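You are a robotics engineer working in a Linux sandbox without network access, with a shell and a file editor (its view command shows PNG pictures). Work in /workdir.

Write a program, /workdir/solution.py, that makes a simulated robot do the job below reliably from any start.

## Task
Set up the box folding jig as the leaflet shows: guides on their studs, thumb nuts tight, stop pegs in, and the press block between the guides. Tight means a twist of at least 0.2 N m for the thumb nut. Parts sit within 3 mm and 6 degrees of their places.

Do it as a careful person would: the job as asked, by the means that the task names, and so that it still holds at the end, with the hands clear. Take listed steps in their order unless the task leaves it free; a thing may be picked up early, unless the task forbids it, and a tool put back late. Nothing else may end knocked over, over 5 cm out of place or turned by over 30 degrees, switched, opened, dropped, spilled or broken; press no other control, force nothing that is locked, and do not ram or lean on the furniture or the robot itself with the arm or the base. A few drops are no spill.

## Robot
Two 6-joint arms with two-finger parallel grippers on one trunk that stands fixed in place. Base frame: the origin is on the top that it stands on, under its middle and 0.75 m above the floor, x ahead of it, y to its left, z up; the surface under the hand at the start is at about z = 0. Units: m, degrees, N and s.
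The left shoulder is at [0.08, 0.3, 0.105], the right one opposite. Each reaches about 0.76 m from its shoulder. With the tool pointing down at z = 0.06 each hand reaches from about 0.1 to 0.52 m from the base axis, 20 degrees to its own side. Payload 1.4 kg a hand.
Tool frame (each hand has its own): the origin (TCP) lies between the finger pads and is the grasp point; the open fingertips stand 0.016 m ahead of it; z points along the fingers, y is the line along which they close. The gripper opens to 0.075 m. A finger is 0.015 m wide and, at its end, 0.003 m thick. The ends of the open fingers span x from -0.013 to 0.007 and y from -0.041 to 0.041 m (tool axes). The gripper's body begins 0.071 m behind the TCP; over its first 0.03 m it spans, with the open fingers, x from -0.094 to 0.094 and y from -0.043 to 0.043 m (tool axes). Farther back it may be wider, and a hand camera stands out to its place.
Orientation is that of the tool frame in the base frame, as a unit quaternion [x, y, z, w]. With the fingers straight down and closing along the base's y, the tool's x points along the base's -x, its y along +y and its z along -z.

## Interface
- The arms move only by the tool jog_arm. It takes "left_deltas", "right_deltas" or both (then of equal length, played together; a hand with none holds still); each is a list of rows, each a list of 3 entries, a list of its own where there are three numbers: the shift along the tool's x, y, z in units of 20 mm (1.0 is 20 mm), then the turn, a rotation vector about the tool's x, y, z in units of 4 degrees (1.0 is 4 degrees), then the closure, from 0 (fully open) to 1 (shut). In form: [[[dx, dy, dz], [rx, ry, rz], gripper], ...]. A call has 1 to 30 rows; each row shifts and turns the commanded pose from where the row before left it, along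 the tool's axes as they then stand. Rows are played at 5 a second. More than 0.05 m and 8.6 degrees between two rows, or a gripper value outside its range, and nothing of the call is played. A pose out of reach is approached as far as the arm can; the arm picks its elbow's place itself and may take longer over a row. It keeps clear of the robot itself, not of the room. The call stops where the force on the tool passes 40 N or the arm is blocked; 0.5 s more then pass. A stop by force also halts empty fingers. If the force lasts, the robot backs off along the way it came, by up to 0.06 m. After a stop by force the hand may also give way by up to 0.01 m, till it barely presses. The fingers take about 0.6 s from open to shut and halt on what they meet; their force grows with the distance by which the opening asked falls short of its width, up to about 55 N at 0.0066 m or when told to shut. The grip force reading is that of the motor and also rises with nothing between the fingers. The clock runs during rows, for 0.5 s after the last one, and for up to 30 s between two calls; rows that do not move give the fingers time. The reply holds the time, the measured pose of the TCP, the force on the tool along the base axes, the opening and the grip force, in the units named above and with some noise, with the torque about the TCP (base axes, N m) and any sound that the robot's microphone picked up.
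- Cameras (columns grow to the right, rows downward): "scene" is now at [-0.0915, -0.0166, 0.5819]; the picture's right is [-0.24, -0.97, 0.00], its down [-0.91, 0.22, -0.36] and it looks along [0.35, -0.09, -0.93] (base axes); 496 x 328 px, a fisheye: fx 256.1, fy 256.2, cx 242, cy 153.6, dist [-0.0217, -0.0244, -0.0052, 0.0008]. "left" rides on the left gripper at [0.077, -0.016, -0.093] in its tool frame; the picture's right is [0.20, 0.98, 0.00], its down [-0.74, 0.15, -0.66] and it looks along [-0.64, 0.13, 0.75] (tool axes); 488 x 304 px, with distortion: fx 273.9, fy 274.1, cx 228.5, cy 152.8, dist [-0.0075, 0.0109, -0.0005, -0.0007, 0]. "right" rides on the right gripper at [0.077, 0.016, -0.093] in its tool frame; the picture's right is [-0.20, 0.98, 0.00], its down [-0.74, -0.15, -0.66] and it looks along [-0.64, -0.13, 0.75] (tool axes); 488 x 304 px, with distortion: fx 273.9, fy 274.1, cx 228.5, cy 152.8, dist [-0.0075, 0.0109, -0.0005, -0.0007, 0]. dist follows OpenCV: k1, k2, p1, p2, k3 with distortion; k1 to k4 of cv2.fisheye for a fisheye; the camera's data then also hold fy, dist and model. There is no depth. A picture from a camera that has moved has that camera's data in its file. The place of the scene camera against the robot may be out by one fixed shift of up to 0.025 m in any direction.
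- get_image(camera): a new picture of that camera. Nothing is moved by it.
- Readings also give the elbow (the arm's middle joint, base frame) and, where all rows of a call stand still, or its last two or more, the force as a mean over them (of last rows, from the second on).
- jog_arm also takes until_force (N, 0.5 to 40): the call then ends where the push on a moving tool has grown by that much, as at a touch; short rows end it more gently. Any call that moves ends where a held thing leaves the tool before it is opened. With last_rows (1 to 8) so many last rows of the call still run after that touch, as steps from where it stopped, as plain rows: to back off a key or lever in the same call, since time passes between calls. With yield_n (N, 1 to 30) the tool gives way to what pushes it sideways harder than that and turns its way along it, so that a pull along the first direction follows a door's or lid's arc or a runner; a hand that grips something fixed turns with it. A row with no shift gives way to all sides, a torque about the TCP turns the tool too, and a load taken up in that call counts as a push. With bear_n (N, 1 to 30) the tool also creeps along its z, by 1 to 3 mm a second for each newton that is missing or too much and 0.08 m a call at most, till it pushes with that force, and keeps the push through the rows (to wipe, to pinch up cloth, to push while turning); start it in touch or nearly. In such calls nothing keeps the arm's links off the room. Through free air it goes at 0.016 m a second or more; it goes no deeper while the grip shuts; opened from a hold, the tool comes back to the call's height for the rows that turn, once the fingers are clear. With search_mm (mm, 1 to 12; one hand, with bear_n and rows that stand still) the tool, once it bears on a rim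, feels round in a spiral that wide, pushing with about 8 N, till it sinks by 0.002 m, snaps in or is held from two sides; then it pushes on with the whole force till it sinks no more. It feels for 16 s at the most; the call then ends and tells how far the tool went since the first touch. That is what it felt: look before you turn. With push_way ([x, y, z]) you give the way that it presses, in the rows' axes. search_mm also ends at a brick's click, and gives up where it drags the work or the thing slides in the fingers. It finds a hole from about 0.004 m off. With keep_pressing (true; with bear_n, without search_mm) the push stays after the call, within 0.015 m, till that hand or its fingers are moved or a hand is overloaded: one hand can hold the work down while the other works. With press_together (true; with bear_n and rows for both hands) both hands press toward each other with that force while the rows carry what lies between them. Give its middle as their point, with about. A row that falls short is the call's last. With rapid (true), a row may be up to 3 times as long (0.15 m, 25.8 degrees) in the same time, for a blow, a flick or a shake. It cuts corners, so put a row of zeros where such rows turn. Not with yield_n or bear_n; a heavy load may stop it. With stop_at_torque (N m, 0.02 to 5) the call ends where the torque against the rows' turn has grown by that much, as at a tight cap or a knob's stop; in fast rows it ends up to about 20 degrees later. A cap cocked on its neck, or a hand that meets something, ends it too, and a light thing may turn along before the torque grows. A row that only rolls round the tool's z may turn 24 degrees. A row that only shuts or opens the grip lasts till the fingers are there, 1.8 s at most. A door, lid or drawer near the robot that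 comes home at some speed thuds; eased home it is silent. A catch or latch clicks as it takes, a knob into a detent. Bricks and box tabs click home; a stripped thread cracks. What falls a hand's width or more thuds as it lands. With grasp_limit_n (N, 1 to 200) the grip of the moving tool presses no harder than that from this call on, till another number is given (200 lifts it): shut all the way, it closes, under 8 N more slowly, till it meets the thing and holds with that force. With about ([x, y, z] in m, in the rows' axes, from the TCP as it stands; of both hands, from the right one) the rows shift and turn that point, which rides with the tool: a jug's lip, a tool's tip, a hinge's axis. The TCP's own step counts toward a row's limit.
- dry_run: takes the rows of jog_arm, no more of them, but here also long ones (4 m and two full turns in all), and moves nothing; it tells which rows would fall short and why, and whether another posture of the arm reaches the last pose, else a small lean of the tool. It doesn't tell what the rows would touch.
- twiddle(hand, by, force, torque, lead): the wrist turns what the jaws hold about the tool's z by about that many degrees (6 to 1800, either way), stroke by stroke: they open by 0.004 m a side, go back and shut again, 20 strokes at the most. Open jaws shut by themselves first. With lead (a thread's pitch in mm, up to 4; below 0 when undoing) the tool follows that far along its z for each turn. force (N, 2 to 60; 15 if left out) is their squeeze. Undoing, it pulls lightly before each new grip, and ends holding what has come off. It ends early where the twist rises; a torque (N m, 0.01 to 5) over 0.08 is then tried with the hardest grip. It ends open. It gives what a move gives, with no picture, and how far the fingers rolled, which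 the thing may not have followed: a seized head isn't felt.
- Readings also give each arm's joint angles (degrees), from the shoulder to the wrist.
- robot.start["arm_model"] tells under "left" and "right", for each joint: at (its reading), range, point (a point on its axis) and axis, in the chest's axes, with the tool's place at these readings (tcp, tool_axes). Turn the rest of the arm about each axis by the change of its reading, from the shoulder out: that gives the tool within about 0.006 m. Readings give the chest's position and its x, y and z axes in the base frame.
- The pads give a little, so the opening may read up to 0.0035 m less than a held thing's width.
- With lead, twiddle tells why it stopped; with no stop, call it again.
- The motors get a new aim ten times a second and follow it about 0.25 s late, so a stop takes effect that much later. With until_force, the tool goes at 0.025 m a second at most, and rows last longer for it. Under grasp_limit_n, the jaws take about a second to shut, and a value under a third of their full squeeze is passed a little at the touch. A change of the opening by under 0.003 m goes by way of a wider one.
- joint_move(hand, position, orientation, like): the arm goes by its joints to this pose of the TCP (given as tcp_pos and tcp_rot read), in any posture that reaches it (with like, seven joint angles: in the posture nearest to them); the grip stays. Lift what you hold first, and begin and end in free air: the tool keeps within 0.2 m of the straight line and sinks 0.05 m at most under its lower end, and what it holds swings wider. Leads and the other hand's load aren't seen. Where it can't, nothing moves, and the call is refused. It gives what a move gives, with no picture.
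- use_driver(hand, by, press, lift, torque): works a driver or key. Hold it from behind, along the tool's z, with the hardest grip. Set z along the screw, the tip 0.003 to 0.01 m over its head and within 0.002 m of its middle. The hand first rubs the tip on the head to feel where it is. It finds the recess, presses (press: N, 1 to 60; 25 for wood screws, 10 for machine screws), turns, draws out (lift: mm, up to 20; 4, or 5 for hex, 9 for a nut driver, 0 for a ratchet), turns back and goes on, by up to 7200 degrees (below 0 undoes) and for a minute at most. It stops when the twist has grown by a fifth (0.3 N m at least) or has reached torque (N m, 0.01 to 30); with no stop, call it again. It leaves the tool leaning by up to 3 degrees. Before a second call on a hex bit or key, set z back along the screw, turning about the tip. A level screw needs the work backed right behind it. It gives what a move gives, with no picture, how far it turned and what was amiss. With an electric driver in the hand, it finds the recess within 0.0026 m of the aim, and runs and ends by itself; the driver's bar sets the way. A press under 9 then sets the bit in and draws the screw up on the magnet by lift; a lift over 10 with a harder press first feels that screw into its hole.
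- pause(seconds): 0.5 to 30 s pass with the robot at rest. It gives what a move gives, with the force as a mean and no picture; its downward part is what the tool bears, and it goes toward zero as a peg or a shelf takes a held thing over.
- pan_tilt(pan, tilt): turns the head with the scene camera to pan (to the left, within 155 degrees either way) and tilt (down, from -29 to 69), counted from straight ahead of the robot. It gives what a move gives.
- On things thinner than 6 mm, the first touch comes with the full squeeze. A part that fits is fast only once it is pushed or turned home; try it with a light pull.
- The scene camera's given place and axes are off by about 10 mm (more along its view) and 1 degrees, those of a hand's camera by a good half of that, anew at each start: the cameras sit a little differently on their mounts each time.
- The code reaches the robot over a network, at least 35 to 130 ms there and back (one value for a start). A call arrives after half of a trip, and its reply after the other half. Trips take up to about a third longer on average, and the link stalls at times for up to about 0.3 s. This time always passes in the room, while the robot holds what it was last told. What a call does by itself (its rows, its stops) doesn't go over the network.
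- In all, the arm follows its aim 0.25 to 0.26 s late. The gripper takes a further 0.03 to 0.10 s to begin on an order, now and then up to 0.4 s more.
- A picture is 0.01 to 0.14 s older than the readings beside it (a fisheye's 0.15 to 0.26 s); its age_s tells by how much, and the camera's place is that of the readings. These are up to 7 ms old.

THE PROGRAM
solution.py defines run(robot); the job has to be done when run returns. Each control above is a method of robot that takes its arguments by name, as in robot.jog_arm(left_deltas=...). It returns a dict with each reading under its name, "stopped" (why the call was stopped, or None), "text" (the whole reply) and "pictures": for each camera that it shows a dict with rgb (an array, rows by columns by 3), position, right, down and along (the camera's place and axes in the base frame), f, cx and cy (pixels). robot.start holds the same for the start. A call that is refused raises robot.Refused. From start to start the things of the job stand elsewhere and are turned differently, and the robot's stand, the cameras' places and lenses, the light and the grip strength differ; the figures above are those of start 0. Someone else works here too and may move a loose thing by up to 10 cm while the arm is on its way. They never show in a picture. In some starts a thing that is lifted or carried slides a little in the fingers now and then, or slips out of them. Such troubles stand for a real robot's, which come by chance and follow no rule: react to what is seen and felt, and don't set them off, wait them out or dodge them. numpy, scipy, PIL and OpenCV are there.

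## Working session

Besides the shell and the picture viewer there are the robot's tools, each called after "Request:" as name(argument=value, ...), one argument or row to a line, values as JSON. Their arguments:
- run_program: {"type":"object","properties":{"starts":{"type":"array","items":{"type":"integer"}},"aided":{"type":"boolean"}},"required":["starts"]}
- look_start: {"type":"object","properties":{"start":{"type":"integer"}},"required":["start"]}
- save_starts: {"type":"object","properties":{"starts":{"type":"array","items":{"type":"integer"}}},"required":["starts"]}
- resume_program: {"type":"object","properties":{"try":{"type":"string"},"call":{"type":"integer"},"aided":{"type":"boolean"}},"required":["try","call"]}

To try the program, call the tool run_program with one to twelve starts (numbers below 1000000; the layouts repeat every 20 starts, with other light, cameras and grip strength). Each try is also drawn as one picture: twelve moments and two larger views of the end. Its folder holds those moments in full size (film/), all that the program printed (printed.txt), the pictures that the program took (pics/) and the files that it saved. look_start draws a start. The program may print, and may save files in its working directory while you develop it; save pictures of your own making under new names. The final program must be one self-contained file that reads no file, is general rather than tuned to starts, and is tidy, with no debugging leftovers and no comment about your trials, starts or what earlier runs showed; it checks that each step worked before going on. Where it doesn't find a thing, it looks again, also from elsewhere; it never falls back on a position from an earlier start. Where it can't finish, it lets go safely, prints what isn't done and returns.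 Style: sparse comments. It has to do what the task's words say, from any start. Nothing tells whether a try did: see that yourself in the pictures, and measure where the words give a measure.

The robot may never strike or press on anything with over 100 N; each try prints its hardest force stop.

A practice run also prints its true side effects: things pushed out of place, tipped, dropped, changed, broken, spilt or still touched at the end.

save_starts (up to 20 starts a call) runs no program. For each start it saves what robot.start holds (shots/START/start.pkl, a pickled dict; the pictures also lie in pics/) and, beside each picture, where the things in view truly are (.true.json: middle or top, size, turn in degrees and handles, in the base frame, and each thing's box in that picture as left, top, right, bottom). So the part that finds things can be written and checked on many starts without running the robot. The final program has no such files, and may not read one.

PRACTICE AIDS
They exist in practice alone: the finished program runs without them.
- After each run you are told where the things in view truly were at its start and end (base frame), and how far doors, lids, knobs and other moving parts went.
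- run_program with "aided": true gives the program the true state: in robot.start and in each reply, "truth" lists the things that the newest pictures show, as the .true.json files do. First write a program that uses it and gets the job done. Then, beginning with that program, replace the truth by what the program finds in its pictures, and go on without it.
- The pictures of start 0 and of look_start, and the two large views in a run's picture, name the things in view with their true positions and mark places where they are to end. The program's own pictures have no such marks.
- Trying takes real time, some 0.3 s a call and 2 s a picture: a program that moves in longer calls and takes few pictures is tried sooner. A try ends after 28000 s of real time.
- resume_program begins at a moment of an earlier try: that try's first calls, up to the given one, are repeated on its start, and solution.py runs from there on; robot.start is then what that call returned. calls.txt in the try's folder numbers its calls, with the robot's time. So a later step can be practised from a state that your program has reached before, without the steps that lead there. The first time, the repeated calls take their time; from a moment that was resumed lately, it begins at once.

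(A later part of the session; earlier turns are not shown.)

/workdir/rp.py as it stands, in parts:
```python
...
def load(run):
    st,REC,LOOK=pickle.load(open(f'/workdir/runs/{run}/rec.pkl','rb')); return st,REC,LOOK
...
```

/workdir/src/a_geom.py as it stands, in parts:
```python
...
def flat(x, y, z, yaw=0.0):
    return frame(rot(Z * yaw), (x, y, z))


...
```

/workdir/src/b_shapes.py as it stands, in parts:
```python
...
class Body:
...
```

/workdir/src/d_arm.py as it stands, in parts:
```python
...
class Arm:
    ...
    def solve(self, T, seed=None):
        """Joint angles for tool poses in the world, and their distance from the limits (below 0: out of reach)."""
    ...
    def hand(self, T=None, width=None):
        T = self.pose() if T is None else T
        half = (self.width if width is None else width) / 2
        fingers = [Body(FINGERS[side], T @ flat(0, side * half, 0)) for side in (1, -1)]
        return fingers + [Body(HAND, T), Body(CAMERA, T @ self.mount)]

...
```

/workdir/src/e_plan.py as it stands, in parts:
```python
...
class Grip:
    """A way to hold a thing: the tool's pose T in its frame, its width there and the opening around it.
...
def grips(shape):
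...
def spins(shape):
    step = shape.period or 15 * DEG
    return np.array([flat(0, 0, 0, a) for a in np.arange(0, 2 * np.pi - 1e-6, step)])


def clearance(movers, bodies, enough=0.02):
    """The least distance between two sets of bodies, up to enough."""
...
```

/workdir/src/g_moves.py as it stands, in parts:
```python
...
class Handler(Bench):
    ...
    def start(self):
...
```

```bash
                if norm(offset(arm.grip, arm.taken) / np.repeat([2 * MM, 4 * DEG], 3)) > 1:
                    arm.taken = arm.grip
            arm.held.T = arm.pose() @ arm.grip
        self.view, self.tally = view, tally  # build: drop
        return True

    def confirm(self, view, part, tally, hand):
        """Marks a part as seen if the fit found it. False if it should be in plain sight and is not."""
        count, share = colour_share(view, part, self.known() + hand)
        samples, fitting = tally.get(part, (0, 0))
        part.seen = samples >= 20 and fitting > 0.5 * samples and share > 0.7
        radius = part.shape.radius * view.f[0] / norm(part.centre - view.T[:3, 3])
        return part.seen or count < 0.6 * radius ** 2 or not view.inside(view.project(part.centre), 15)[0]

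'''+s[b:]
open('src/f_eyes.py','w').write(s)
# ---- plan
s=open('src/e_plan.py').read()
a=s.index('class Grip'); b=s.index('def spins')
s=s[:a]+'''class Grip:
    """A way to hold a thing: the tool's pose T in its frame, its width there and the opening around it.

    With the thing turned by rest, the fingertips are at x with their lower corner at the height tip.
    """

    def __init__(self, x, tip, tilt, width, opening, yaw=0.0, rest=np.eye(3), cost=0.0):
        a = tilt * DEG
        lean = frame(rot(-Y * a) @ DOWN, np.multiply((-9 * np.sin(a), 0, 12.7 * np.cos(a) + 6 * abs(np.sin(a))), MM))
        self.T = frame(rest.T) @ flat(x * MM, 0, tip * MM, yaw) @ lean
        self.width, self.opening = width * MM, opening * MM
        self.cost = cost + (tilt / 22) ** 2


def grips(shape):
    tilts = (0, 6, -6, 12, -12, 18, -18, 24, 30)
    if shape is NUT:
        return [Grip(0, 5, tilt, 25.5, 42) for tilt in tilts]
    if shape is PEG:
        lying = [Grip(17, -5.5, tilt, 16, 34, yaw, shape.rests[1]) for yaw in (0, np.pi)
                 for tilt in (0, 18, -18, 36, -36, 40, -40)]
        return [Grip(0, 11, tilt, 16, 34) for tilt in tilts + (35, 40)] + lying
    if shape is BLOCK:
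        return [Grip(0, 44, tilt, 36, 60) for tilt in tilts]
    return [Grip(-45.2, 12.5, tilt, 14, 29, yaw) for yaw in (np.pi / 2, -np.pi / 2) for tilt in tilts]


'''+s[b:]
a=s.index('def stance'); b=s.index('def route')
s=s[:a]+'''def stance(arm, poses, opening, rise, obstacles):
    """Of some tool poses the one that is best to reach from rise above: its cost and index, or None."""
    raised = poses.copy()
    raised[:, 2, 3] += rise
    q, room = arm.solve(poses)
    if room.max() > ROOM:
        room = np.minimum(room, arm.solve(raised, q)[1])
    costs = 3 * np.maximum(1 - room / (8 * DEG), 0) ** 2 + 0.3 * (q[:, 5] / 2) ** 2
    best = None
    for k in np.argsort(costs):
        if best and costs[k] >= best[0]:
            break
        if room[k] > ROOM:
            gap = clearance(arm.hand(poses[k], opening), obstacles, 8 * MM)
            if gap > 2 * MM:
                cost = costs[k] + 3 * max(1 - gap / (8 * MM), 0) ** 2
                best = min(best or (cost, k), (cost, k))
    return best


def sweep(arm, grip, point, obstacles):
    """The longest run of headings, clockwise, through which the hand can turn a nut at a point."""
    out = point - apply(arm.base, arm.chain.points[0])
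    yaws = np.arctan2(out[1], out[0]) + np.arange(120, -121, -6) * DEG
    poses = np.array([flat(*point, yaw) @ grip.T for yaw in yaws])
    q, room = arm.solve(poses)
    room = np.minimum(room, arm.solve(flat(0, 0, THREAD_TOP - NUT_SEAT) @ poses, q)[1])
    best = run = []
    for yaw, T, margin in zip(yaws, poses, room):
        free = margin > 2.5 * DEG and clearance(arm.hand(T, grip.opening), obstacles, 4 * MM) > 3.5 * MM
        run = run + [yaw] if free else []
        best = max(best, run, key=len)
    return best


'''+s[b:]
s=s.replace("class Grip:","ROOM = 2 * DEG\n\n\nclass Grip:")
s=s.replace("def route(arm, goal, width, obstacles, margin=10 * MM):","def route(arm, goal, width, obstacles, margin=10 * MM):")
s=s.replace("    for height in np.arange(20, 111, 10) * MM:","    far = norm((arm.pose(goal) - arm.pose())[:2, 3]) > 0.06\n    for height in np.arange(60 if far and not arm.held else 20, 111, 10) * MM:")
open('src/e_plan.py','w').write(s)
E
cat > src/g_moves.py <<'E'
from f_eyes import *  # build: drop


# ---------------------------------------------------------------- handling

def log(*a):  # build: drop
    pass  # build: drop


class Handler(Bench):
    """Moves of one arm: going, taking, fitting and letting go."""

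    def start(self):
        self.find_plate()
        self.arms = [Arm(self.call, side, self.robot.start, self.scene_base) for side in ("left", "right")]
        for arm in self.arms:
            arm.anchor()
            arm.follow([arm.q - 3 * DEG * SHOULDER, self.parking(arm)], width=SPAN)
            arm.parked = True
        self.survey()

    @staticmethod
    def parking(arm):
        side = 1 if arm.side == "left" else -1
        return arm.chain.inverse(frame(rot(Z * side * 0.5) @ DOWN, (0.28, side * 0.43, 0.135)))[0]

    def park(self, arm):
        if not arm.parked:
            self.travel(arm, self.parking(arm))
            arm.parked = True

    def engage(self, arm):
        """Clears the table for an arm. True if it had yet to be calibrated."""
        for other in self.arms:
            if other is not arm:
                self.park(other)
        fresh = not arm.calibrated
        if fresh:
            self.calibrate(arm)
        return fresh

    def travel(self, arm, q, width=None):
        """Goes to joint angles over whatever is in the way."""
        span = arm.width if width is None else max(arm.width, width)
        arm.follow(route(arm, q, span, self.obstacles(arm.held)), width=width)

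    def viewpoint(self, arm, point, distance=0.095, roll=0.0):
        """Joint angles from which the hand's camera sees a point well; None if there are none."""
        choices = [(yaw, tilt) for yaw in np.arange(-180, 180, 15) for tilt in (0, 10, -10, 20, 30)]
        poses = np.array([frame(rot(Z * yaw * DEG) @ rot(-Y * tilt * DEG) @ DOWN, point) @ flat(0.012, 0, -distance)
                          for yaw, tilt in choices])
        q, room = arm.solve(poses)
        costs = (np.array(choices)[:, 1] / 15) ** 2 + (q[:, 5] - roll) ** 2 * 3
        for k in np.argsort(costs):
            if room[k] > ROOM and clearance(arm.hand(poses[k], SPAN), self.obstacles(arm.held)) > 12 * MM:
                return q[k]
        return None

    def calibrate(self, arm):
        """Learns the arm's errors from three views of the mat."""
        views = 0
        for roll, width in ((-1.2, SPAN), (0.0, 0.03), (1.2, 0.055), (0.6, SPAN), (-0.6, 0.04), (0.0, SPAN)):
            q = self.viewpoint(arm, MAT.centre, 0.11 - 0.01 * views, roll if arm.side == "left" else -roll)
            if q is not None:
                arm.follow([q], width=width)
                views += self.look(arm, reaches=(60, 45, 30, 20, 12, 8, 5, 3, 3)[2 * (views > 1):])
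            if views == 3:
                arm.calibrated = True
                return
        raise Trouble(f"the {arm.side} camera did not find the mat")

    @staticmethod
    def above(arm, T, rise):
        """Joint angles that put the tool about rise over a pose."""
        path = arm.line(shifted(T, Z * rise), arm.solve(T)[0])
        short = T[2, 3] + rise - arm.pose(path[-1])[2, 3]
        return path[-1] - SHOULDER * short / norm((inv(arm.base) @ T)[:2, 3] - arm.chain.points[0, :2])

    @staticmethod
    def reach(arm, goal, tolerance=2 * MM, tries=2):
        """Goes straight to a tool pose and corrects what the friction leaves."""
        for _ in range(tries):
            arm.follow(arm.line(goal), 0.08)
            if norm(offset(goal, arm.pose())[:3]) < tolerance:
                break

    @staticmethod
    def rise(arm, height, width=None):
        """Sets the fingers, if asked, and goes straight up."""
        path = arm.line(shifted(arm.pose(), Z * height))
        short = arm.pose()[2, 3] + height - arm.pose(path[-1])[2, 3]
        path = np.vstack([path, path[-1] - SHOULDER * short / 0.45])
        arm.follow(path, 0.08, width=width, jaws_first=width is not None)

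    def pick(self, arm, part, grip, turn):
        """Takes a part. False if it was not where it was thought to be."""
        before = part.T
        T = part.T @ turn @ grip.T
        top = apply(part.T, part.shape.points)[:, 2].max()
        steep = angle(T[:3, 2], -Z) > 32 * DEG
        q = self.viewpoint(arm, part.centre, 0.05, arm.solve(T)[0][5]) if steep else None
        if q is not None:
            self.travel(arm, q, grip.opening)
        for hover in (q is None, True)[:1 + (q is not None)]:
            if hover:
                T = part.T @ turn @ grip.T
                self.travel(arm, self.above(arm, T, top + 24 * MM - T[2, 3]), grip.opening)
            self.look(arm)
            if not part.seen and not (hover and steep):
                part.found = False
            if not part.found or self.apart(part, before):
                return False
        for _ in range(3):
            self.reach(arm, part.T @ turn @ grip.T)
            self.look(arm)
            miss = offset(part.T @ turn @ grip.T, arm.pose())
            log("at part", miss, part.seen)  # build: drop
            if not part.found or self.apart(part, before):
                self.rise(arm, top + 24 * MM - arm.pose()[2, 3])
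                return False
            if norm(miss[:3]) < 2.5 * MM:
                break
        part.T = part.T @ turn
        self.grasp(arm, part, grip)
        return True

    @staticmethod
    def apart(part, T):
        d = offset(part.T, T)
        turn = norm(d[3:]) if part.shape.period else angle(part.T[:3, 2], T[:3, 2])
        return norm(d[:3]) > 12 * MM or turn > 12 * DEG

    def grasp(self, arm, part, grip):
        """Shuts the fingers, which centre the part between them, and lifts it."""
        height = arm.pose()[2, 3]
        nominal = inv(grip.T)
        d = offset(inv(arm.pose()) @ part.T, nominal)
        middle = apply(inv(arm.pose()), part.centre)
        arm.taken = moved(nominal, np.r_[0, 0, 0, 0, d[4], 0])
        arm.taken[[0, 2], 3] += (middle - apply(arm.taken, part.shape.centre))[[0, 2]]
        arm.held, arm.grip = part, arm.taken
        self.rise(arm, 22 * MM, 0.0)
        log("width", arm.width, "rose", arm.pose()[2, 3] - height)  # build: drop
        if not -4.5 * MM < arm.width - grip.width < 3 * MM or arm.pose()[2, 3] < height + 12 * MM:
            if arm.width > 3 * MM:
                self.reach(arm, shifted(arm.pose(), Z * (height - arm.pose()[2, 3])), tries=1)
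            self.release(arm, 25 * MM)
            raise Trouble(f"the {part.name} was not lifted")

    @staticmethod
    def trim(arm, point, aim):
        """Brings a point of the held part over an aim by the wrist's joints alone."""
        for _ in range(3):
            here = apply(arm.held.T, point)
            miss = (aim - here)[:2]
            log("trim", miss * 1000)  # build: drop
            if norm(miss) < 0.6 * MM:
                break
            arm.follow([arm.q + np.r_[0, 0, 0, np.linalg.solve(arm.jacobian(here)[:2, 3:5], miss), 0]])

    def watch(self, arm):
        """Looks at the held part, more widely if it has slid in the fingers."""
        self.look(arm)
        if not arm.held.seen:
            axes = np.kron(np.eye(2), arm.pose()[:3, :3])
            self.look(arm, {arm.held: axes @ spread(6, 0.7, 6, 2, 15, 2) @ axes.T}, (40, 28, 18, 12, 8, 5, 3, 3))
        if not arm.held.seen:
            raise Trouble(f"the {arm.held.name} does not sit in the fingers as it should")

    def insert(self, arm, place, goal):
        """Brings the held part over its fit and lowers it by the shoulder alone, which keeps the aim."""
        part, entry = arm.held, place.entry
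        slack = 2.5 * MM if part.shape is BLOCK else 0.7 * MM
        for attempt in range(7):
            bias = rot(Z * attempt * 2.4) @ X * 1.3 * MM * (attempt > 1)
            self.reach(arm, shifted(goal, Z * (entry + 4 * MM)) @ inv(arm.grip), 3 * MM)
            for last in (False, False, True):
                self.watch(arm)
                here = apply(part.T, place.tip)
                drift = arm.jacobian(here)[:3, 1]
                aim = apply(goal, place.tip) + Z * entry + bias
                aim = aim + drift / drift[2] * (here[2] - aim[2])
                log("hover", offset(part.T, goal), "miss", (aim - here)[:2] * 1000, "grip", offset(arm.grip, arm.taken))  # build: drop
                if norm((aim - here)[:2]) < slack:
                    break
                if norm((aim - here)[:2]) > 4 * MM or norm(offset(part.T, goal)[3:5]) > 3 * DEG:
                    self.reach(arm, shifted(goal, Z * (entry + 4 * MM)) @ inv(arm.grip), 3 * MM)
                else:
                    self.trim(arm, place.tip, aim)
                    if norm((aim - here)[:2]) < 2 * MM:
                        break
            log("MISS", (aim - apply(part.T, place.tip))[:2] * 1000)  # build: drop
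            depth = part.T[2, 3] - goal[2, 3] - entry + 9 * MM
            arm.follow([arm.q - SHOULDER * depth / drift[2]], 0.03, free=False)
            log("sunk", place.name, offset(part.T, goal), arm.force)  # build: drop
            if part.T[2, 3] - goal[2, 3] < entry - 3.5 * MM and self.lower(arm, goal):
                return
            self.rise(arm, goal[2, 3] + entry + 7 * MM - part.T[2, 3])
        raise Trouble(f"the {part.name} did not go into its place")

    @staticmethod
    def lower(arm, goal):
        """Presses the held part lightly down to a pose. True if it got there."""
        for push in (3 * MM, 8 * MM):
            if arm.held.T[2, 3] - goal[2, 3] > 1 * MM:
                arm.follow(arm.line(shifted(goal, -Z * push) @ inv(arm.grip)), 0.04, free=False)
                log("seat", offset(arm.held.T, goal), arm.force)  # build: drop
            if arm.held.T[2, 3] - goal[2, 3] < 2 * MM:
                return True
        return False

    def release(self, arm, height):
        arm.held = None
        self.rise(arm, height, min(max(arm.width, 8 * MM) + 12 * MM, SPAN))

    def put(self, arm, place, turn):
        """Sets the held part at a place, lets go and looks how it sits."""
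        part, goal = arm.held, place.T @ turn
        self.travel(arm, self.above(arm, goal @ inv(arm.grip), place.entry + 14 * MM))
        self.watch(arm)
        if place.entry:
            self.insert(arm, place, goal)
        else:
            self.lower(arm, goal)
        top = apply(part.T, part.shape.points)[:, 2].max()
        self.release(arm, top + 20 * MM - arm.pose()[2, 3])
        part.T = place.T
        self.look(arm, {part: UNSURE})
        log("put", place.name, part.seen, offset(part.T, place.T))  # build: drop
E
cat > src/h_job.py <<'E'
from g_moves import *  # build: drop


# ---------------------------------------------------------------- the job

SPOTS = [(-80, -85), (-80, 65), (0, 0), (-45, -210), (-45, -290), (-45, 210), (-45, 290), (65, 210), (65, 290)]


class Job(Handler):
    def spots(self, shape, rests, besides=None):
        """Free places to set a thing down at."""
        others = [body for body in self.known() if body not in (BOARD, PLATE, MAT, besides)]
        places = []
        for rest in rests:
            if shape is PEG and rest[2, 2] > 0.9:
                places += [peg_hole("holder", x, y) for x, y in HOLDER_HOLES]
                continue
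            period = shape.period if rest[2, 2] > 0.9 else 2 * np.pi
            places += [Place("spot", shape, resting(shape, rot(Z * yaw) @ rest, x * MM, y * MM))
                       for x, y in SPOTS for yaw in np.arange(0, period - 0.1 if period else 1, np.pi / 2)]
        return [place for place in places
                if clearance([Body(shape, place.T)], [b for b in others if b is not RACK or not place.entry]) > 8 * MM
                and np.ptp([ground(*p[:2]) for p in apply(place.T, shape.points)]) == 0]

    def holds(self, stop, options, besides):
        """For each arm and grip that can serve a place: the cost and the thing's turn about its axis."""
        turns, obstacles, found = spins(stop.shape), self.obstacles(*besides), {}
        for arm in self.arms:
            for grip in options:
                poses = stop.T @ turns @ grip.T
                level = np.flatnonzero((np.abs(poses[:, 2, 1]) < 0.1) & (poses[:, 2, 2] < -0.55))
                best = len(level) and stance(arm, poses[level], grip.opening, stop.entry + 8 * MM, obstacles)
                if best:
                    found[arm, grip] = best[0] + grip.cost / 2 + 0.1 * arm.parked, turns[level[best[1]]]
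        return found

    def plan(self, place, parts):
        """The first leg of the cheapest way for one of the parts to a place, by way of spots if need be."""
        shape, options, table = place.shape, grips(place.shape), {}

        def serving(stop, part=None):
            if stop not in table:
                there = [part] if part else [p for p in parts if norm(p.T[:3, 3] - stop.T[:3, 3]) < 0.03]
                table[stop] = self.holds(stop, options, there)
            return table[stop]

        def extend(ways, stop):
            found = [(cost + here[key][0] + there[0], serving(stop), first or (part, *key, here[key][1], stop, there[1]), part)
                     for cost, here, first, part in ways for key, there in serving(stop).items() if key in here]
            return sorted(found, key=lambda way: way[0])[:1]

        ways = [(0.0, serving(Place("", shape, part.T, 12), part), None, part) for part in parts]
        rests = [rest for rest in shape.rests if rest[2, 2] > 0.9 or any(p.T[2, 2] < 0.9 for p in parts) or shape is PEG]
        done, stops = extend(ways, place), None
        for relays in (1, 2, 3):
            if done and done[0][0] < 5 * relays:
                break
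            stops = stops or self.spots(shape, rests)
            ways = [(way[0] + 3, *way[1:]) for stop in stops for way in extend(ways, stop)]
            done = sorted(done + extend(ways, place), key=lambda way: way[0])
        if not done:
            raise Trouble(f"no way to take the {parts[0].name} to its place")
        log("plan", place.name, done[0][0], done[0][2][1].side, done[0][2][4].name, done[0][2][4].T[:3, 3] * 1000, done[0][2][2].cost)  # build: drop
        return done[0][2]

    def loose(self, shape):
        """The parts of a shape that are not in place, looked for all over the table if none is known."""
        def found():
            return [part for part in self.parts if part.shape is shape and part.found and part.home is None]

        if not found():
            for arm in self.arms:
                self.park(arm)
            self.survey()
        for arm, side in zip(self.arms, (1, -1)):
            for x, y in ((0, 260), (-70, 70), (70, 70), (-110, 260), (90, 260), (0, 370), (-190, 120)):
                if not found():
                    self.engage(arm)
                    q = self.viewpoint(arm, np.multiply((x, side * y, 20), MM), 0.08)
                    if q is not None:
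                        self.travel(arm, q, SPAN)
                        self.look(arm)
        if not found():
            raise Trouble("the part was not found")
        return found()

    def occupant(self, place):
        return next((part for part in self.parts if part.home is not None and place.has(part)), None)

    def fill(self, place):
        """Brings a part to its place."""
        for _ in range(8):
            for part in self.parts:
                if part.seen and part.home is None and place.has(part):
                    part.home = shifted(place.T, Z * min(part.T[2, 3] - place.T[2, 3], 0) * (part.shape is NUT))
                    part.T = part.home
            if self.occupant(place):
                return
            part, arm, grip, turn, stop, final = self.plan(place, self.loose(place.shape))
            if not self.engage(arm) and self.pick(arm, part, grip, turn):
                self.put(arm, stop, final)
        raise Trouble("it did not get there")

    def nut_hold(self, nut):
        """The arm, grip and headings with which a nut is turned in the longest strokes."""
        point, obstacles = np.r_[nut.home[:2, 3], NUT_SEAT], self.obstacles(nut)
        choices = [(arm, grip, sweep(arm, grip, point, obstacles))
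                   for arm in self.arms for grip in (Grip(0, 5.5, tilt, 25.5, 39) for tilt in (14, 17, 20, 23))]
        arm, grip, yaws = max(choices, key=lambda choice: len(choice[2]) * (0.8 if choice[0].parked else 1))
        if len(yaws) < 6:
            raise Trouble("there is no room to turn it")
        return arm, grip, np.array(yaws)

    def tighten(self, nut):
        arm, grip, yaws = self.nut_hold(nut)
        log("sweep", arm.side, grip.cost, np.degrees(yaws[[0, -1]]))  # build: drop
        self.engage(arm)

        def pose(yaw):
            return flat(*nut.home[:3, 3], yaw) @ grip.T

        def now():
            return yaws.mean() + wrap(heading(arm.pose() @ inv(grip.T)) - yaws.mean())

        def arc(end):
            return arm.solve([pose(yaw) for yaw in np.linspace(now(), end, int(abs(end - now()) / (5 * DEG)) + 2)[1:]])[0]

        def check():
            self.look(arm, {nut: spread(0.5, 0.5, 2, 1, 1, 1)})
            log("nut", nut.seen, nut.T[2, 3] * 1000, nut.home[2, 3] * 1000, self.truth(nut))  # build: drop
            if nut.seen:
                nut.home = flat(*nut.home[:2, 3], np.clip(nut.T[2, 3], NUT_SEAT, THREAD_TOP))

        self.travel(arm, self.above(arm, pose(yaws[0]), 20 * MM), grip.opening)
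        check()
        self.reach(arm, pose(yaws[0]))
        extra = 0
        for stroke in range(40):
            if stroke % 3 == 0:
                check()
            begin = now()
            arm.follow(arc(yaws[-1]), turn=110 * DEG, width=23.5 * MM, jaws_first=True, free=False)
            extra += nut.home[2, 3] <= NUT_SEAT + 1e-5
            nut.home = flat(*nut.home[:2, 3], max(nut.home[2, 3] - PITCH * (begin - now()) / (2 * np.pi), NUT_SEAT))
            log("turned", np.degrees(begin - now()), arm.force, arm.torque, arm.width, self.truth(nut))  # build: drop
            twist = arm.torque[2]
            arm.follow(arc(yaws[0]), turn=110 * DEG, width=grip.opening, jaws_first=True)
            log("back", offset(arm.pose(), pose(yaws[0])), self.truth(nut))  # build: drop
            if twist > 0.2 or extra > 1:
                break
        check()
        self.experiment(arm, nut, arc, now, grip)
        self.rise(arm, 22 * MM)

    def recover(self):
        """Frees the hands after a failed step: what is held is set down, and the hand goes up."""
        for arm in self.arms:
            part = arm.held
            if part and arm.width < 3 * MM:
                part.found, arm.held = False, None
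            if arm.held:
                self.rise(arm, 15 * MM)
            elif not arm.parked:
                self.rise(arm, max(0.095 - arm.pose()[2, 3], 5 * MM), min(max(arm.width, 0.02) + 8 * MM, SPAN))
            if not arm.anchored:
                arm.anchor()
            if arm.held:
                self.set_aside(arm)
            elif part:
                self.look(arm)

    def set_aside(self, arm):
        part = arm.held
        turns, obstacles = spins(part.shape), self.obstacles(part)
        rest = max(part.shape.rests, key=lambda rest: rest[2] @ part.T[2, :3])
        for spot in sorted(self.spots(part.shape, [rest], part), key=lambda spot: norm(spot.T[:2, 3] - part.T[:2, 3])):
            poses = spot.T @ turns @ inv(arm.grip)
            best = stance(arm, poses, arm.width + 12 * MM, 20 * MM, obstacles)
            if best:
                goal = spot.T @ turns[best[1]]
                self.travel(arm, self.above(arm, poses[best[1]], spot.entry + 14 * MM))
                self.look(arm)
                if spot.entry:
                    self.insert(arm, spot, goal)
                break
        else:
            goal = resting(part.shape, part.T[:3, :3], *part.centre[:2])
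        self.lower(arm, goal)
        self.release(arm, 45 * MM)
        self.look(arm, {part: UNSURE})

    def attempt(self, step, *arguments):
        """Does a step, with fresh starts after trouble. Gives the last trouble if it never worked."""
        for _ in range(5):
            try:
                if trouble_before := any(arm.held or not arm.anchored for arm in self.arms) or self.shaken:
                    self.recover()
                self.shaken = False
                step(*arguments)
                return None
            except (Trouble, self.robot.Refused) as trouble:
                log("TROUBLE", trouble)  # build: drop
                self.shaken, last = True, str(trouble)
        return last
E
rm src/g_job.py
sed -i 's/^ROW = 0.2/ROW = 0.2\nSHOULDER = np.eye(6)[1]/' src/d_arm.py; sed -i 's/np.eye(6)\[1\]$/SHOULDER/' src/e_plan.py; grep -n SHOULDER src/[de]*.py
python - <<'E'
s=open('harness.py').read()
s=s.replace("import g_job\nfrom g_job import *","import h_job\nfrom h_job import *")
s=s.replace("pk=pickle.dumps(state(s)); r=_look(s,arm,*a,**k); S.LOOK.append((S.n,arm.side,pk,a,{x:y for x,y in k.items() if x!='unsure'},arm.q.copy(),s.view.T.copy()))",
"""pk=pickle.dumps(state(s)); r=_look(s,arm,*a,**k)
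    if not r: log('look FAILED'); return r
    S.LOOK.append((S.n,arm.side,pk,tuple({s.parts.index(p):c for p,c in x.items()} if isinstance(x,dict) else x for x in a),k,arm.q.copy(),s.view.T.copy()))""")
s=s.replace("for p in s.parts if not p.placed])","for p in s.parts if p.home is None])")
s=s.replace("'%s %d/%d'%(b.name.replace(' guide','').replace('thumb ',''),t[1],t[0])","'%s %d/%d%s'%(b.name.replace(' guide','').replace('thumb ','').replace('press ','').replace('stop ',''),t[1],t[0],'?'*(b in s.parts and not b.seen))")
s=s.replace("not in('robot','arms','parts','left','right','view','tally','scene_base')","not in('robot','arms','parts','view','tally','scene_base')").replace("    job.left,job.right=job.arms\n","")
s+='''
def _truth(job,part):
    t=truth(part.name.split()[-1]); return min(t,key=lambda x:norm(np.array(x[0])-part.centre*1000)) if t else None
Job.truth=_truth; Job.shaken=False
'''
open('harness.py','w').write(s)
s=open('rp.py').read()
s=s.replace("(j.left if side=='left' else j.right)","j.arms[side=='right']")
open('rp.py','w').write(s)
s=open('fake.py').read()
s=s.replace("max(0.028,0.0395-getattr(b,'run',0)) if stud<0.0015 or getattr(b,'run',0)>0 else 0.041","max(0.028,0.034-getattr(b,'run',0)) if stud<0.0015 or b.T[2,3]<0.039 else 0.041")
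s=s.replace("0.027<b.T[2,3]<0.0405 and _==0: b.run=getattr(b,'run',0)-wrap(heading(b.T)-y0)/(2*np.pi)*0.006","0.026<b.T[2,3]<0.037 and _==0: b.run=getattr(b,'run',0)-wrap(heading(b.T)-y0)/(2*np.pi)*0.001; a.tz=0.07+0.3*(b.run>0.006)")
s=s.replace("b.T[2,3]=s.floor(b)\n","b.T[2,3]=s.floor(b); a.tz=0\n        if b.shape is NUT and b.T[2,3]>0.027: b.T[:2,3]=min([np.array(v[:2])*MM for v in STUDS.values()],key=lambda v:norm(v-b.T[:2,3]))\n")
s=s.replace("            if w>a.w+0.003: s.drop(a)","            if w>a.w+0.004: s.drop(a)")
open('fake.py','w').write(s)
E
cat > solution.py <<'E'
import sys; sys.path.insert(0,'/workdir')
from harness import *
Job.experiment=lambda *a:None
def body(j):
    j.start()
    for place in PLACES:
        print(place.name,j.attempt(j.fill,place))
        if place.shape is NUT: j.attempt(j.tighten,j.occupant(place))
        snap(j,place.name)
    for a in j.arms: j.park(a)
def run(robot): dev(robot,body)
E
time python fake.py 7; grep -E "plan|TROUB|SNAP|put|sweep|END|Error|File" /tmp/fk7/log.txt | cut -c1-200
```

```text
src/d_arm.py:54:SHOULDER = np.eye(6)[1]
src/e_plan.py:103:            q = q - DEG * SHOULDER
near guide no way to take the blue guide to its place
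far guide no way to take the blue guide to its place
left guide no way to take the yellow guide to its place
right guide no way to take the yellow guide to its place
far thumb nut None
left thumb nut None
near thumb nut None
right thumb nut None
near left stop peg None
far right stop peg None
press block None
blue guide [ 54.8 199.    8. ] -177 1.0
blue guide [ 49.9 309.9   8. ] 174 1.0
yellow guide [-75.2 210.    8. ] 177 1.0
yellow guide [-75.1 309.8   8. ] -173 1.0
stop peg [-96.  104.7  20. ] 30 1.0
stop peg [  94.9 -105.8   20. ] 14 1.0
wooden press block [ 1.1  1.1 20. ] 180 1.0
thumb nut [114.5   0.   28. ] 57 1.0
thumb nut [  0.  123.5  28. ] 42 1.0
thumb nut [   0.  -123.5   28. ] -178 1.0
thumb nut [-114.5    0.    28. ] 91 1.0
[8 8s r4] TROUBLE no way to take the blue guide to its place
[8 8s r5] TROUBLE no way to take the blue guide to its place
[8 8s r6] TROUBLE no way to take the blue guide to its place
[8 8s r7] TROUBLE no way to take the blue guide to its place
[8 8s r8] TROUBLE no way to take the blue guide to its place
[8 8s r8] SNAP near guide
[8 8s r10] TROUBLE no way to take the blue guide to its place
[8 8s r11] TROUBLE no way to take the blue guide to its place
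[8 8s r12] TROUBLE no way to take the blue guide to its place
[8 8s r14] TROUBLE no way to take the blue guide to its place
[8 8s r15] TROUBLE no way to take the blue guide to its place
[8 8s r15] SNAP far guide
[8 8s r16] TROUBLE no way to take the yellow guide to its place
[8 8s r18] TROUBLE no way to take the yellow guide to its place
[8 8s r19] TROUBLE no way to take the yellow guide to its place
[8 8s r20] TROUBLE no way to take the yellow guide to its place
[8 8s r21] TROUBLE no way to take the yellow guide to its place
[8 8s r21] SNAP left guide
[8 8s r22] TROUBLE no way to take the yellow guide to its place
[8 8s r23] TROUBLE no way to take the yellow guide to its place
[8 8s r24] TROUBLE no way to take the yellow guide to its place
[8 8s r25] TROUBLE no way to take the yellow guide to its place
[8 8s r26] TROUBLE no way to take the yellow guide to its place
[8 8s r26] SNAP right guide
[8 8s r28] plan far thumb nut 1.031 left far thumb nut [114.5   0.   34. ] 0.07438
[14 18s r31] plan far thumb nut 1.234 left far thumb nut [114.5   0.   34. ] 0.6694
[26 34s r34] put far thumb nut True [ 0.31 -0.13 -0.32 -0.07 -0.08 -1.1 ]
[26 34s r34] sweep left 0.8264 [ 40.45 -61.55]
[113 244s r43] SNAP far thumb nut
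[113 244s r44] plan left thumb nut 1.781 left left thumb nut [  0.  123.5  34. ] 1.19
[127 264s r47] put left thumb nut True [-0.07  0.14  0.07  0.4  -0.13 -0.04]
[127 264s r48] sweep left 0.405 [ -23.86 -137.86]
[184 397s r55] SNAP left thumb nut
[184 397s r55] plan near thumb nut 0.6349 right near thumb nut [-114.5    0.    34. ] 0.07438
[191 408s r57] plan near thumb nut 0.5276 right near thumb nut [-114.5    0.    34. ] 0.07438
[206 429s r59] put near thumb nut True [ 0.13 -0.08 -0.29 -0.07 -0.07  1.02]
[206 429s r60] sweep right 0.5971 [ 71.96 -48.04]
[272 587s r67] SNAP near thumb nut
[272 587s r67] plan right thumb nut 0.4651 right right thumb nut [   0.  -123.5   34. ] 0.07438
[284 603s r70] put right thumb nut True [-0.02  0.06 -0.18 -0.46  0.02  0.31]
[284 603s r70] sweep right 0.5971 [144.26  18.26]
[349 766s r77] SNAP right thumb nut
[349 766s r78] plan near left stop peg 0.6698 right near left stop peg [-96. 105.  20.] 0.6694
[364 788s r81] put near left stop peg True [ 0.14 -0.28 -0.24 -0.6   0.32 -0.31]
[364 788s r81] SNAP near left stop peg
[364 788s r81] plan far right stop peg 0.2977 right far right stop peg [  96. -105.   20.] 0.2975
[377 806s r84] put far right stop peg True [-0.65 -0.73 -0.52 -0.08  0.18 -0.03]
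[377 806s r84] SNAP far right stop peg
[377 806s r85] plan press block 1.563 right press block [ 0.  0. 20.] 1.19
[391 826s r88] put press block True [ 0.97  1.06  0.05  0.03  0.01 -0.  ]
[391 826s r88] SNAP press block
[392 830s r88] END real 88 cpu 118
real	1m28.872s
user	1m54.563s
sys	0m3.564s
```

```bash
cd /workdir && sed -i 's/Grip(-45.2, 12.5, tilt, 14, 29, yaw)/Grip(-45.2, 13.5, tilt, 14, 27, yaw)/; s/obstacles, 4 \* MM) > 3.5 \* MM/obstacles, 4 * MM) > 3 * MM/; s/Grip(0, 5, tilt, 25.5, 42)/Grip(0, 5.5, tilt, 25.5, 42)/' src/e_plan.py && sed -i 's/Grip(0, 5.5, tilt, 25.5, 39)/Grip(0, 7.5, tilt, 25.5, 39)/' src/h_job.py && export OMP_NUM_THREADS=1 OPENBLAS_NUM_THREADS=1; (python fake.py 5 > /tmp/o5 2>&1 &  python fake.py 14 > /tmp/o14 2>&1; wait); for k in 5 14; do tail -11 /tmp/o$k; grep -E "plan|TROUB|sweep|END|Error|File" /tmp/fk$k/log.txt | cut -c1-200; done
```

```text
blue guide [-113.4   -1.2   20. ] -180 1.0
blue guide [114.9  -0.3  20. ] 0 1.0
yellow guide [  -0.3 -123.5   20. ] -90 1.0
stop peg [ -80.5 -208.    16. ] 5 0.0
stop peg [-115. -293.   20.] 0 1.0
wooden press block [  70. -260.    8.] -180 1.0
thumb nut [114.5   0.   28. ] 64 1.0
thumb nut [  0.  123.5  34. ] 31 1.0
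thumb nut [  0.  123.5  28. ] 178 1.0
thumb nut [-114.5    0.    28. ] 89 1.0
yellow guide [  2.5 122.9  20. ] 90 1.0
[8 9s r3] plan near guide 1.812 left near guide [-114.5    0.    20. ] 0.07438
[14 19s r5] plan near guide 1.618 left near guide [-114.5    0.    20. ] 0.07438
[27 37s r8] plan far guide 1.739 left far guide [114.5   0.   20. ] 0.07438
[42 62s r12] plan left guide 1.672 left left guide [  0.  123.5  20. ] 0.2975
[56 84s r16] plan right guide 1.815 left right guide [   0.  -123.5   20. ] 0.07438
[72 108s r22] plan far thumb nut 0.3484 left far thumb nut [114.5   0.   34. ] 0
[86 127s r27] sweep left 0.5971 [ 63.38 -62.62]
[148 284s r36] plan left thumb nut 0.7407 left left thumb nut [  0.  123.5  34. ] 0.2975
[163 310s r41] plan left thumb nut 0.5119 left left thumb nut [  0.  123.5  34. ] 0.07438
[178 330s r46] sweep left 0.405 [   4.41 -121.59]
[230 460s r53] plan near thumb nut 0.595 right near thumb nut [-114.5    0.    34. ] 0.07438
[237 472s r57] plan near thumb nut 0.4432 right near thumb nut [-114.5    0.    34. ] 0.07438
[249 489s r60] sweep right 0.405 [ 93.04 -38.96]
[344 694s r77] TROUBLE the part was not found
[376 739s r85] TROUBLE the part was not found
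[408 783s r93] TROUBLE the part was not found
[440 828s r101] TROUBLE the part was not found
[472 872s r108] TROUBLE the part was not found
  File "/workdir/harness.py", line 67, in dev
  File "/workdir/solution.py", line 8, in body
  File "/workdir/src/h_job.py", line 199, in attempt
  File "/workdir/src/h_job.py", line 115, in tighten
  File "/workdir/src/h_job.py", line 106, in nut_hold
AttributeError: 'NoneType' object has no attribute 'home'
[473 874s r109] END real 108 cpu 108
blue guide [-113.5   -1.3   20. ] -180 1.0
blue guide [114.7  -0.7  20. ] 0 1.0
yellow guide [  -0.7 -123.7   20. ] -90 1.0
yellow guide [  0.8 122.8  20. ] 90 1.0
stop peg [-99.  105.9  20. ] 103 1.0
stop peg [  96.2 -104.8   20. ] 118 1.0
wooden press block [  70. -260.    8.] -180 1.0
thumb nut [114.5   0.   28. ] -56 1.0
thumb nut [-114.5    0.    28. ] 79 1.0
thumb nut [  0.  123.5  28. ] -81 1.0
thumb nut [   0.  -123.5   28.1] 59 1.0
[8 8s r2] plan near guide 1.973 left near guide [-114.5    0.    20. ] 0.2975
[14 18s r5] plan near guide 1.803 left near guide [-114.5    0.    20. ] 0.07438
[32 43s r9] plan far guide 1.972 left far guide [114.5   0.   20. ] 0.2975
[48 68s r13] plan left guide 1.686 left left guide [  0.  123.5  20. ] 0.07438
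[62 91s r16] plan right guide 1.942 left right guide [   0.  -123.5   20. ] 0.07438
[76 111s r23] plan far thumb nut 0.6885 left far thumb nut [114.5   0.   34. ] 0.2975
[90 128s r28] sweep left 0.5971 [ 52.37 -61.63]
[156 286s r37] plan left thumb nut 1.626 left left thumb nut [  0.  123.5  34. ] 1.19
[170 307s r42] sweep left 0.405 [   3.83 -122.17]
[224 443s r49] plan near thumb nut 0.6507 right near thumb nut [-114.5    0.    34. ] 0.07438
[231 454s r52] plan near thumb nut 0.5221 right near thumb nut [-114.5    0.    34. ] 0.07438
[243 471s r56] sweep left 0.405 [ 67.17 -94.83]
[287 589s r62] plan right thumb nut 0.6201 right right thumb nut [   0.  -123.5   34. ] 0.07438
[301 609s r66] sweep right 0.405 [151.72  -4.28]
[353 749s r75] plan near left stop peg 0.4993 left near left stop peg [-96. 105.  20.] 0.2975
[370 777s r80] plan near left stop peg 0.001573 left near left stop peg [-96. 105.  20.] 0
[383 793s r83] plan near left stop peg 0.001707 left near left stop peg [-96. 105.  20.] 0
[397 810s r86] plan near left stop peg 0.00147 left near left stop peg [-96. 105.  20.] 0
[411 826s r90] plan near left stop peg 0.001686 left near left stop peg [-96. 105.  20.] 0
[426 843s r95] plan near left stop peg 0.001745 left near left stop peg [-96. 105.  20.] 0
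[438 857s r99] plan near left stop peg 0.001562 left near left stop peg [-96. 105.  20.] 0
[452 872s r103] plan far right stop peg 0.8675 right far right stop peg [  96. -105.   20.] 0.2975
[467 895s r108] TROUBLE no way to take the press block to its place
[468 897s r108] TROUBLE no way to take the press block to its place
[469 899s r109] TROUBLE no way to take the press block to its place
[470 901s r109] TROUBLE no way to take the press block to its place
[471 903s r110] TROUBLE no way to take the press block to its place
[472 907s r110] END real 110 cpu 108
```

```bash
cd /workdir && grep -E "^\[(15[5-9]|16[0-3]) " /tmp/fk5/log.txt | cut -c1-200; cat > feas.py <<'E'
from harness import *
d=pickle.load(open('/workdir/shots/7/start.pkl','rb'))
G=[Body(p.shape,p.T,p.name) for p in PLACES[:4]]
OB=G+[BOARD,PLATE,LEAFLET,PINS]
arm=Arm(None,'right',d,flat(-0.365,-0.105,0))
for t in (14,17):
  g=Grip(0,7.5,t,25.5,39)
  for y in range(-90,160,20):
    H=arm.hand(flat(0,-0.1235,0.028,y*DEG)@g.T,g.opening)
    print(t,y,[(b.name,[round(clearance([h],[b],0.006)*1000,1) for h in H]) for b in OB if clearance(H,[b],0.006)<0.005])
for g in grips(BLOCK):
    T=flat(0,0,0.02)@spins(BLOCK)@g.T; q,room=arm.solve(T); r2=arm.solve(flat(0,0,0.052)@T,q)[1]
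    print(g.cost,np.degrees(room),np.degrees(r2),clearance(arm.hand(T[0],g.opening),OB))
E
python feas.py
```

```text
[156 301s r39]   look left [-0.07  0.16  0.12 -0.07  0.03 -0.02] mat 46/47 board 25/57 blue 56/56 yellow 24/26 nut 51/63
[158 302s r39]   look left [-0.71  0.29  0.34 -0.13 -0.05  0.07] mat 47/47 board 21/46 blue 53/54 yellow 94/94 nut 45/63
[158 302s r39] hover [-0.37  0.47 11.53 -0.18  0.45  0.05] miss [ 1.5 -0.7] grip [ 0.15  0.02 -0.02 -0.15  0.49 -0.06]
[158 302s r39] trim [ 1.5 -0.7]
[159 304s r39] trim [0.95 0.18]
[160 306s r39] trim [0.07 0.42]
[160 306s r39] MISS [0.07 0.42]
[161 307s r39] sunk left thumb nut [-1.77 -0.06  0.32 -0.03  2.53  0.21] [0 0 0]
[163 310s r40]   look left [-0.52  0.17  0.17 -0.17 -0.    0.08] mat 42/42 board 25/51 blue 37/37 yellow 40/46 LOST thumb nut
[163 310s r40] put left thumb nut False [0. 0. 0. 0. 0. 0.]
[163 310s r41] plan left thumb nut 0.5119 left left thumb nut [  0.  123.5  34. ] 0.07438
14 -90 []
14 -70 []
14 -50 []
14 -30 [('studs', [np.float64(3.6), 6.0, 6.0, 6.0])]
14 -10 [('studs', [np.float64(2.6), 6.0, 6.0, 6.0])]
14 10 [('studs', [np.float64(4.5), 6.0, 6.0, 6.0])]
14 30 [('right guide', [np.float64(4.7), np.float64(5.7), 6.0, 6.0])]
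14 50 []
14 70 []
14 90 []
14 110 []
14 130 []
14 150 [('right guide', [np.float64(5.7), np.float64(4.7), 6.0, 6.0])]
17 -90 []
17 -70 []
17 -50 []
17 -30 [('right guide', [np.float64(4.6), np.float64(5.4), 6.0, 6.0]), ('studs', [np.float64(3.9), 6.0, 6.0, 6.0])]
17 -10 [('studs', [np.float64(2.3), 6.0, 6.0, 6.0])]
17 10 [('studs', [np.float64(4.4), 6.0, 6.0, 6.0])]
17 30 []
17 50 []
17 70 []
17 90 []
17 110 []
17 130 []
17 150 []
0.0 [-57.3   -6.98] [-57.3 -57.3] 0.02
0.07438016528925619 [-57.3 -57.3] [-57.3 -57.3] 0.02
0.07438016528925619 [-57.3   -5.27] [-57.3 -57.3] 0.02
0.29752066115702475 [-57.3 -57.3] [-57.3 -57.3] 0.02
0.29752066115702475 [-57.3   -3.83] [-57.3   -3.83] 0.02
0.6694214876033059 [  0.86 -57.3 ] [-57.3 -57.3] 0.02
0.6694214876033059 [-57.3   -2.66] [-57.3   -2.66] 0.02
1.190082644628099 [ 13.14 -57.3 ] [-57.3 -57.3] 0.02
1.8595041322314048 [ 21.66 -57.3 ] [  5.36 -57.3 ] 0.02
```

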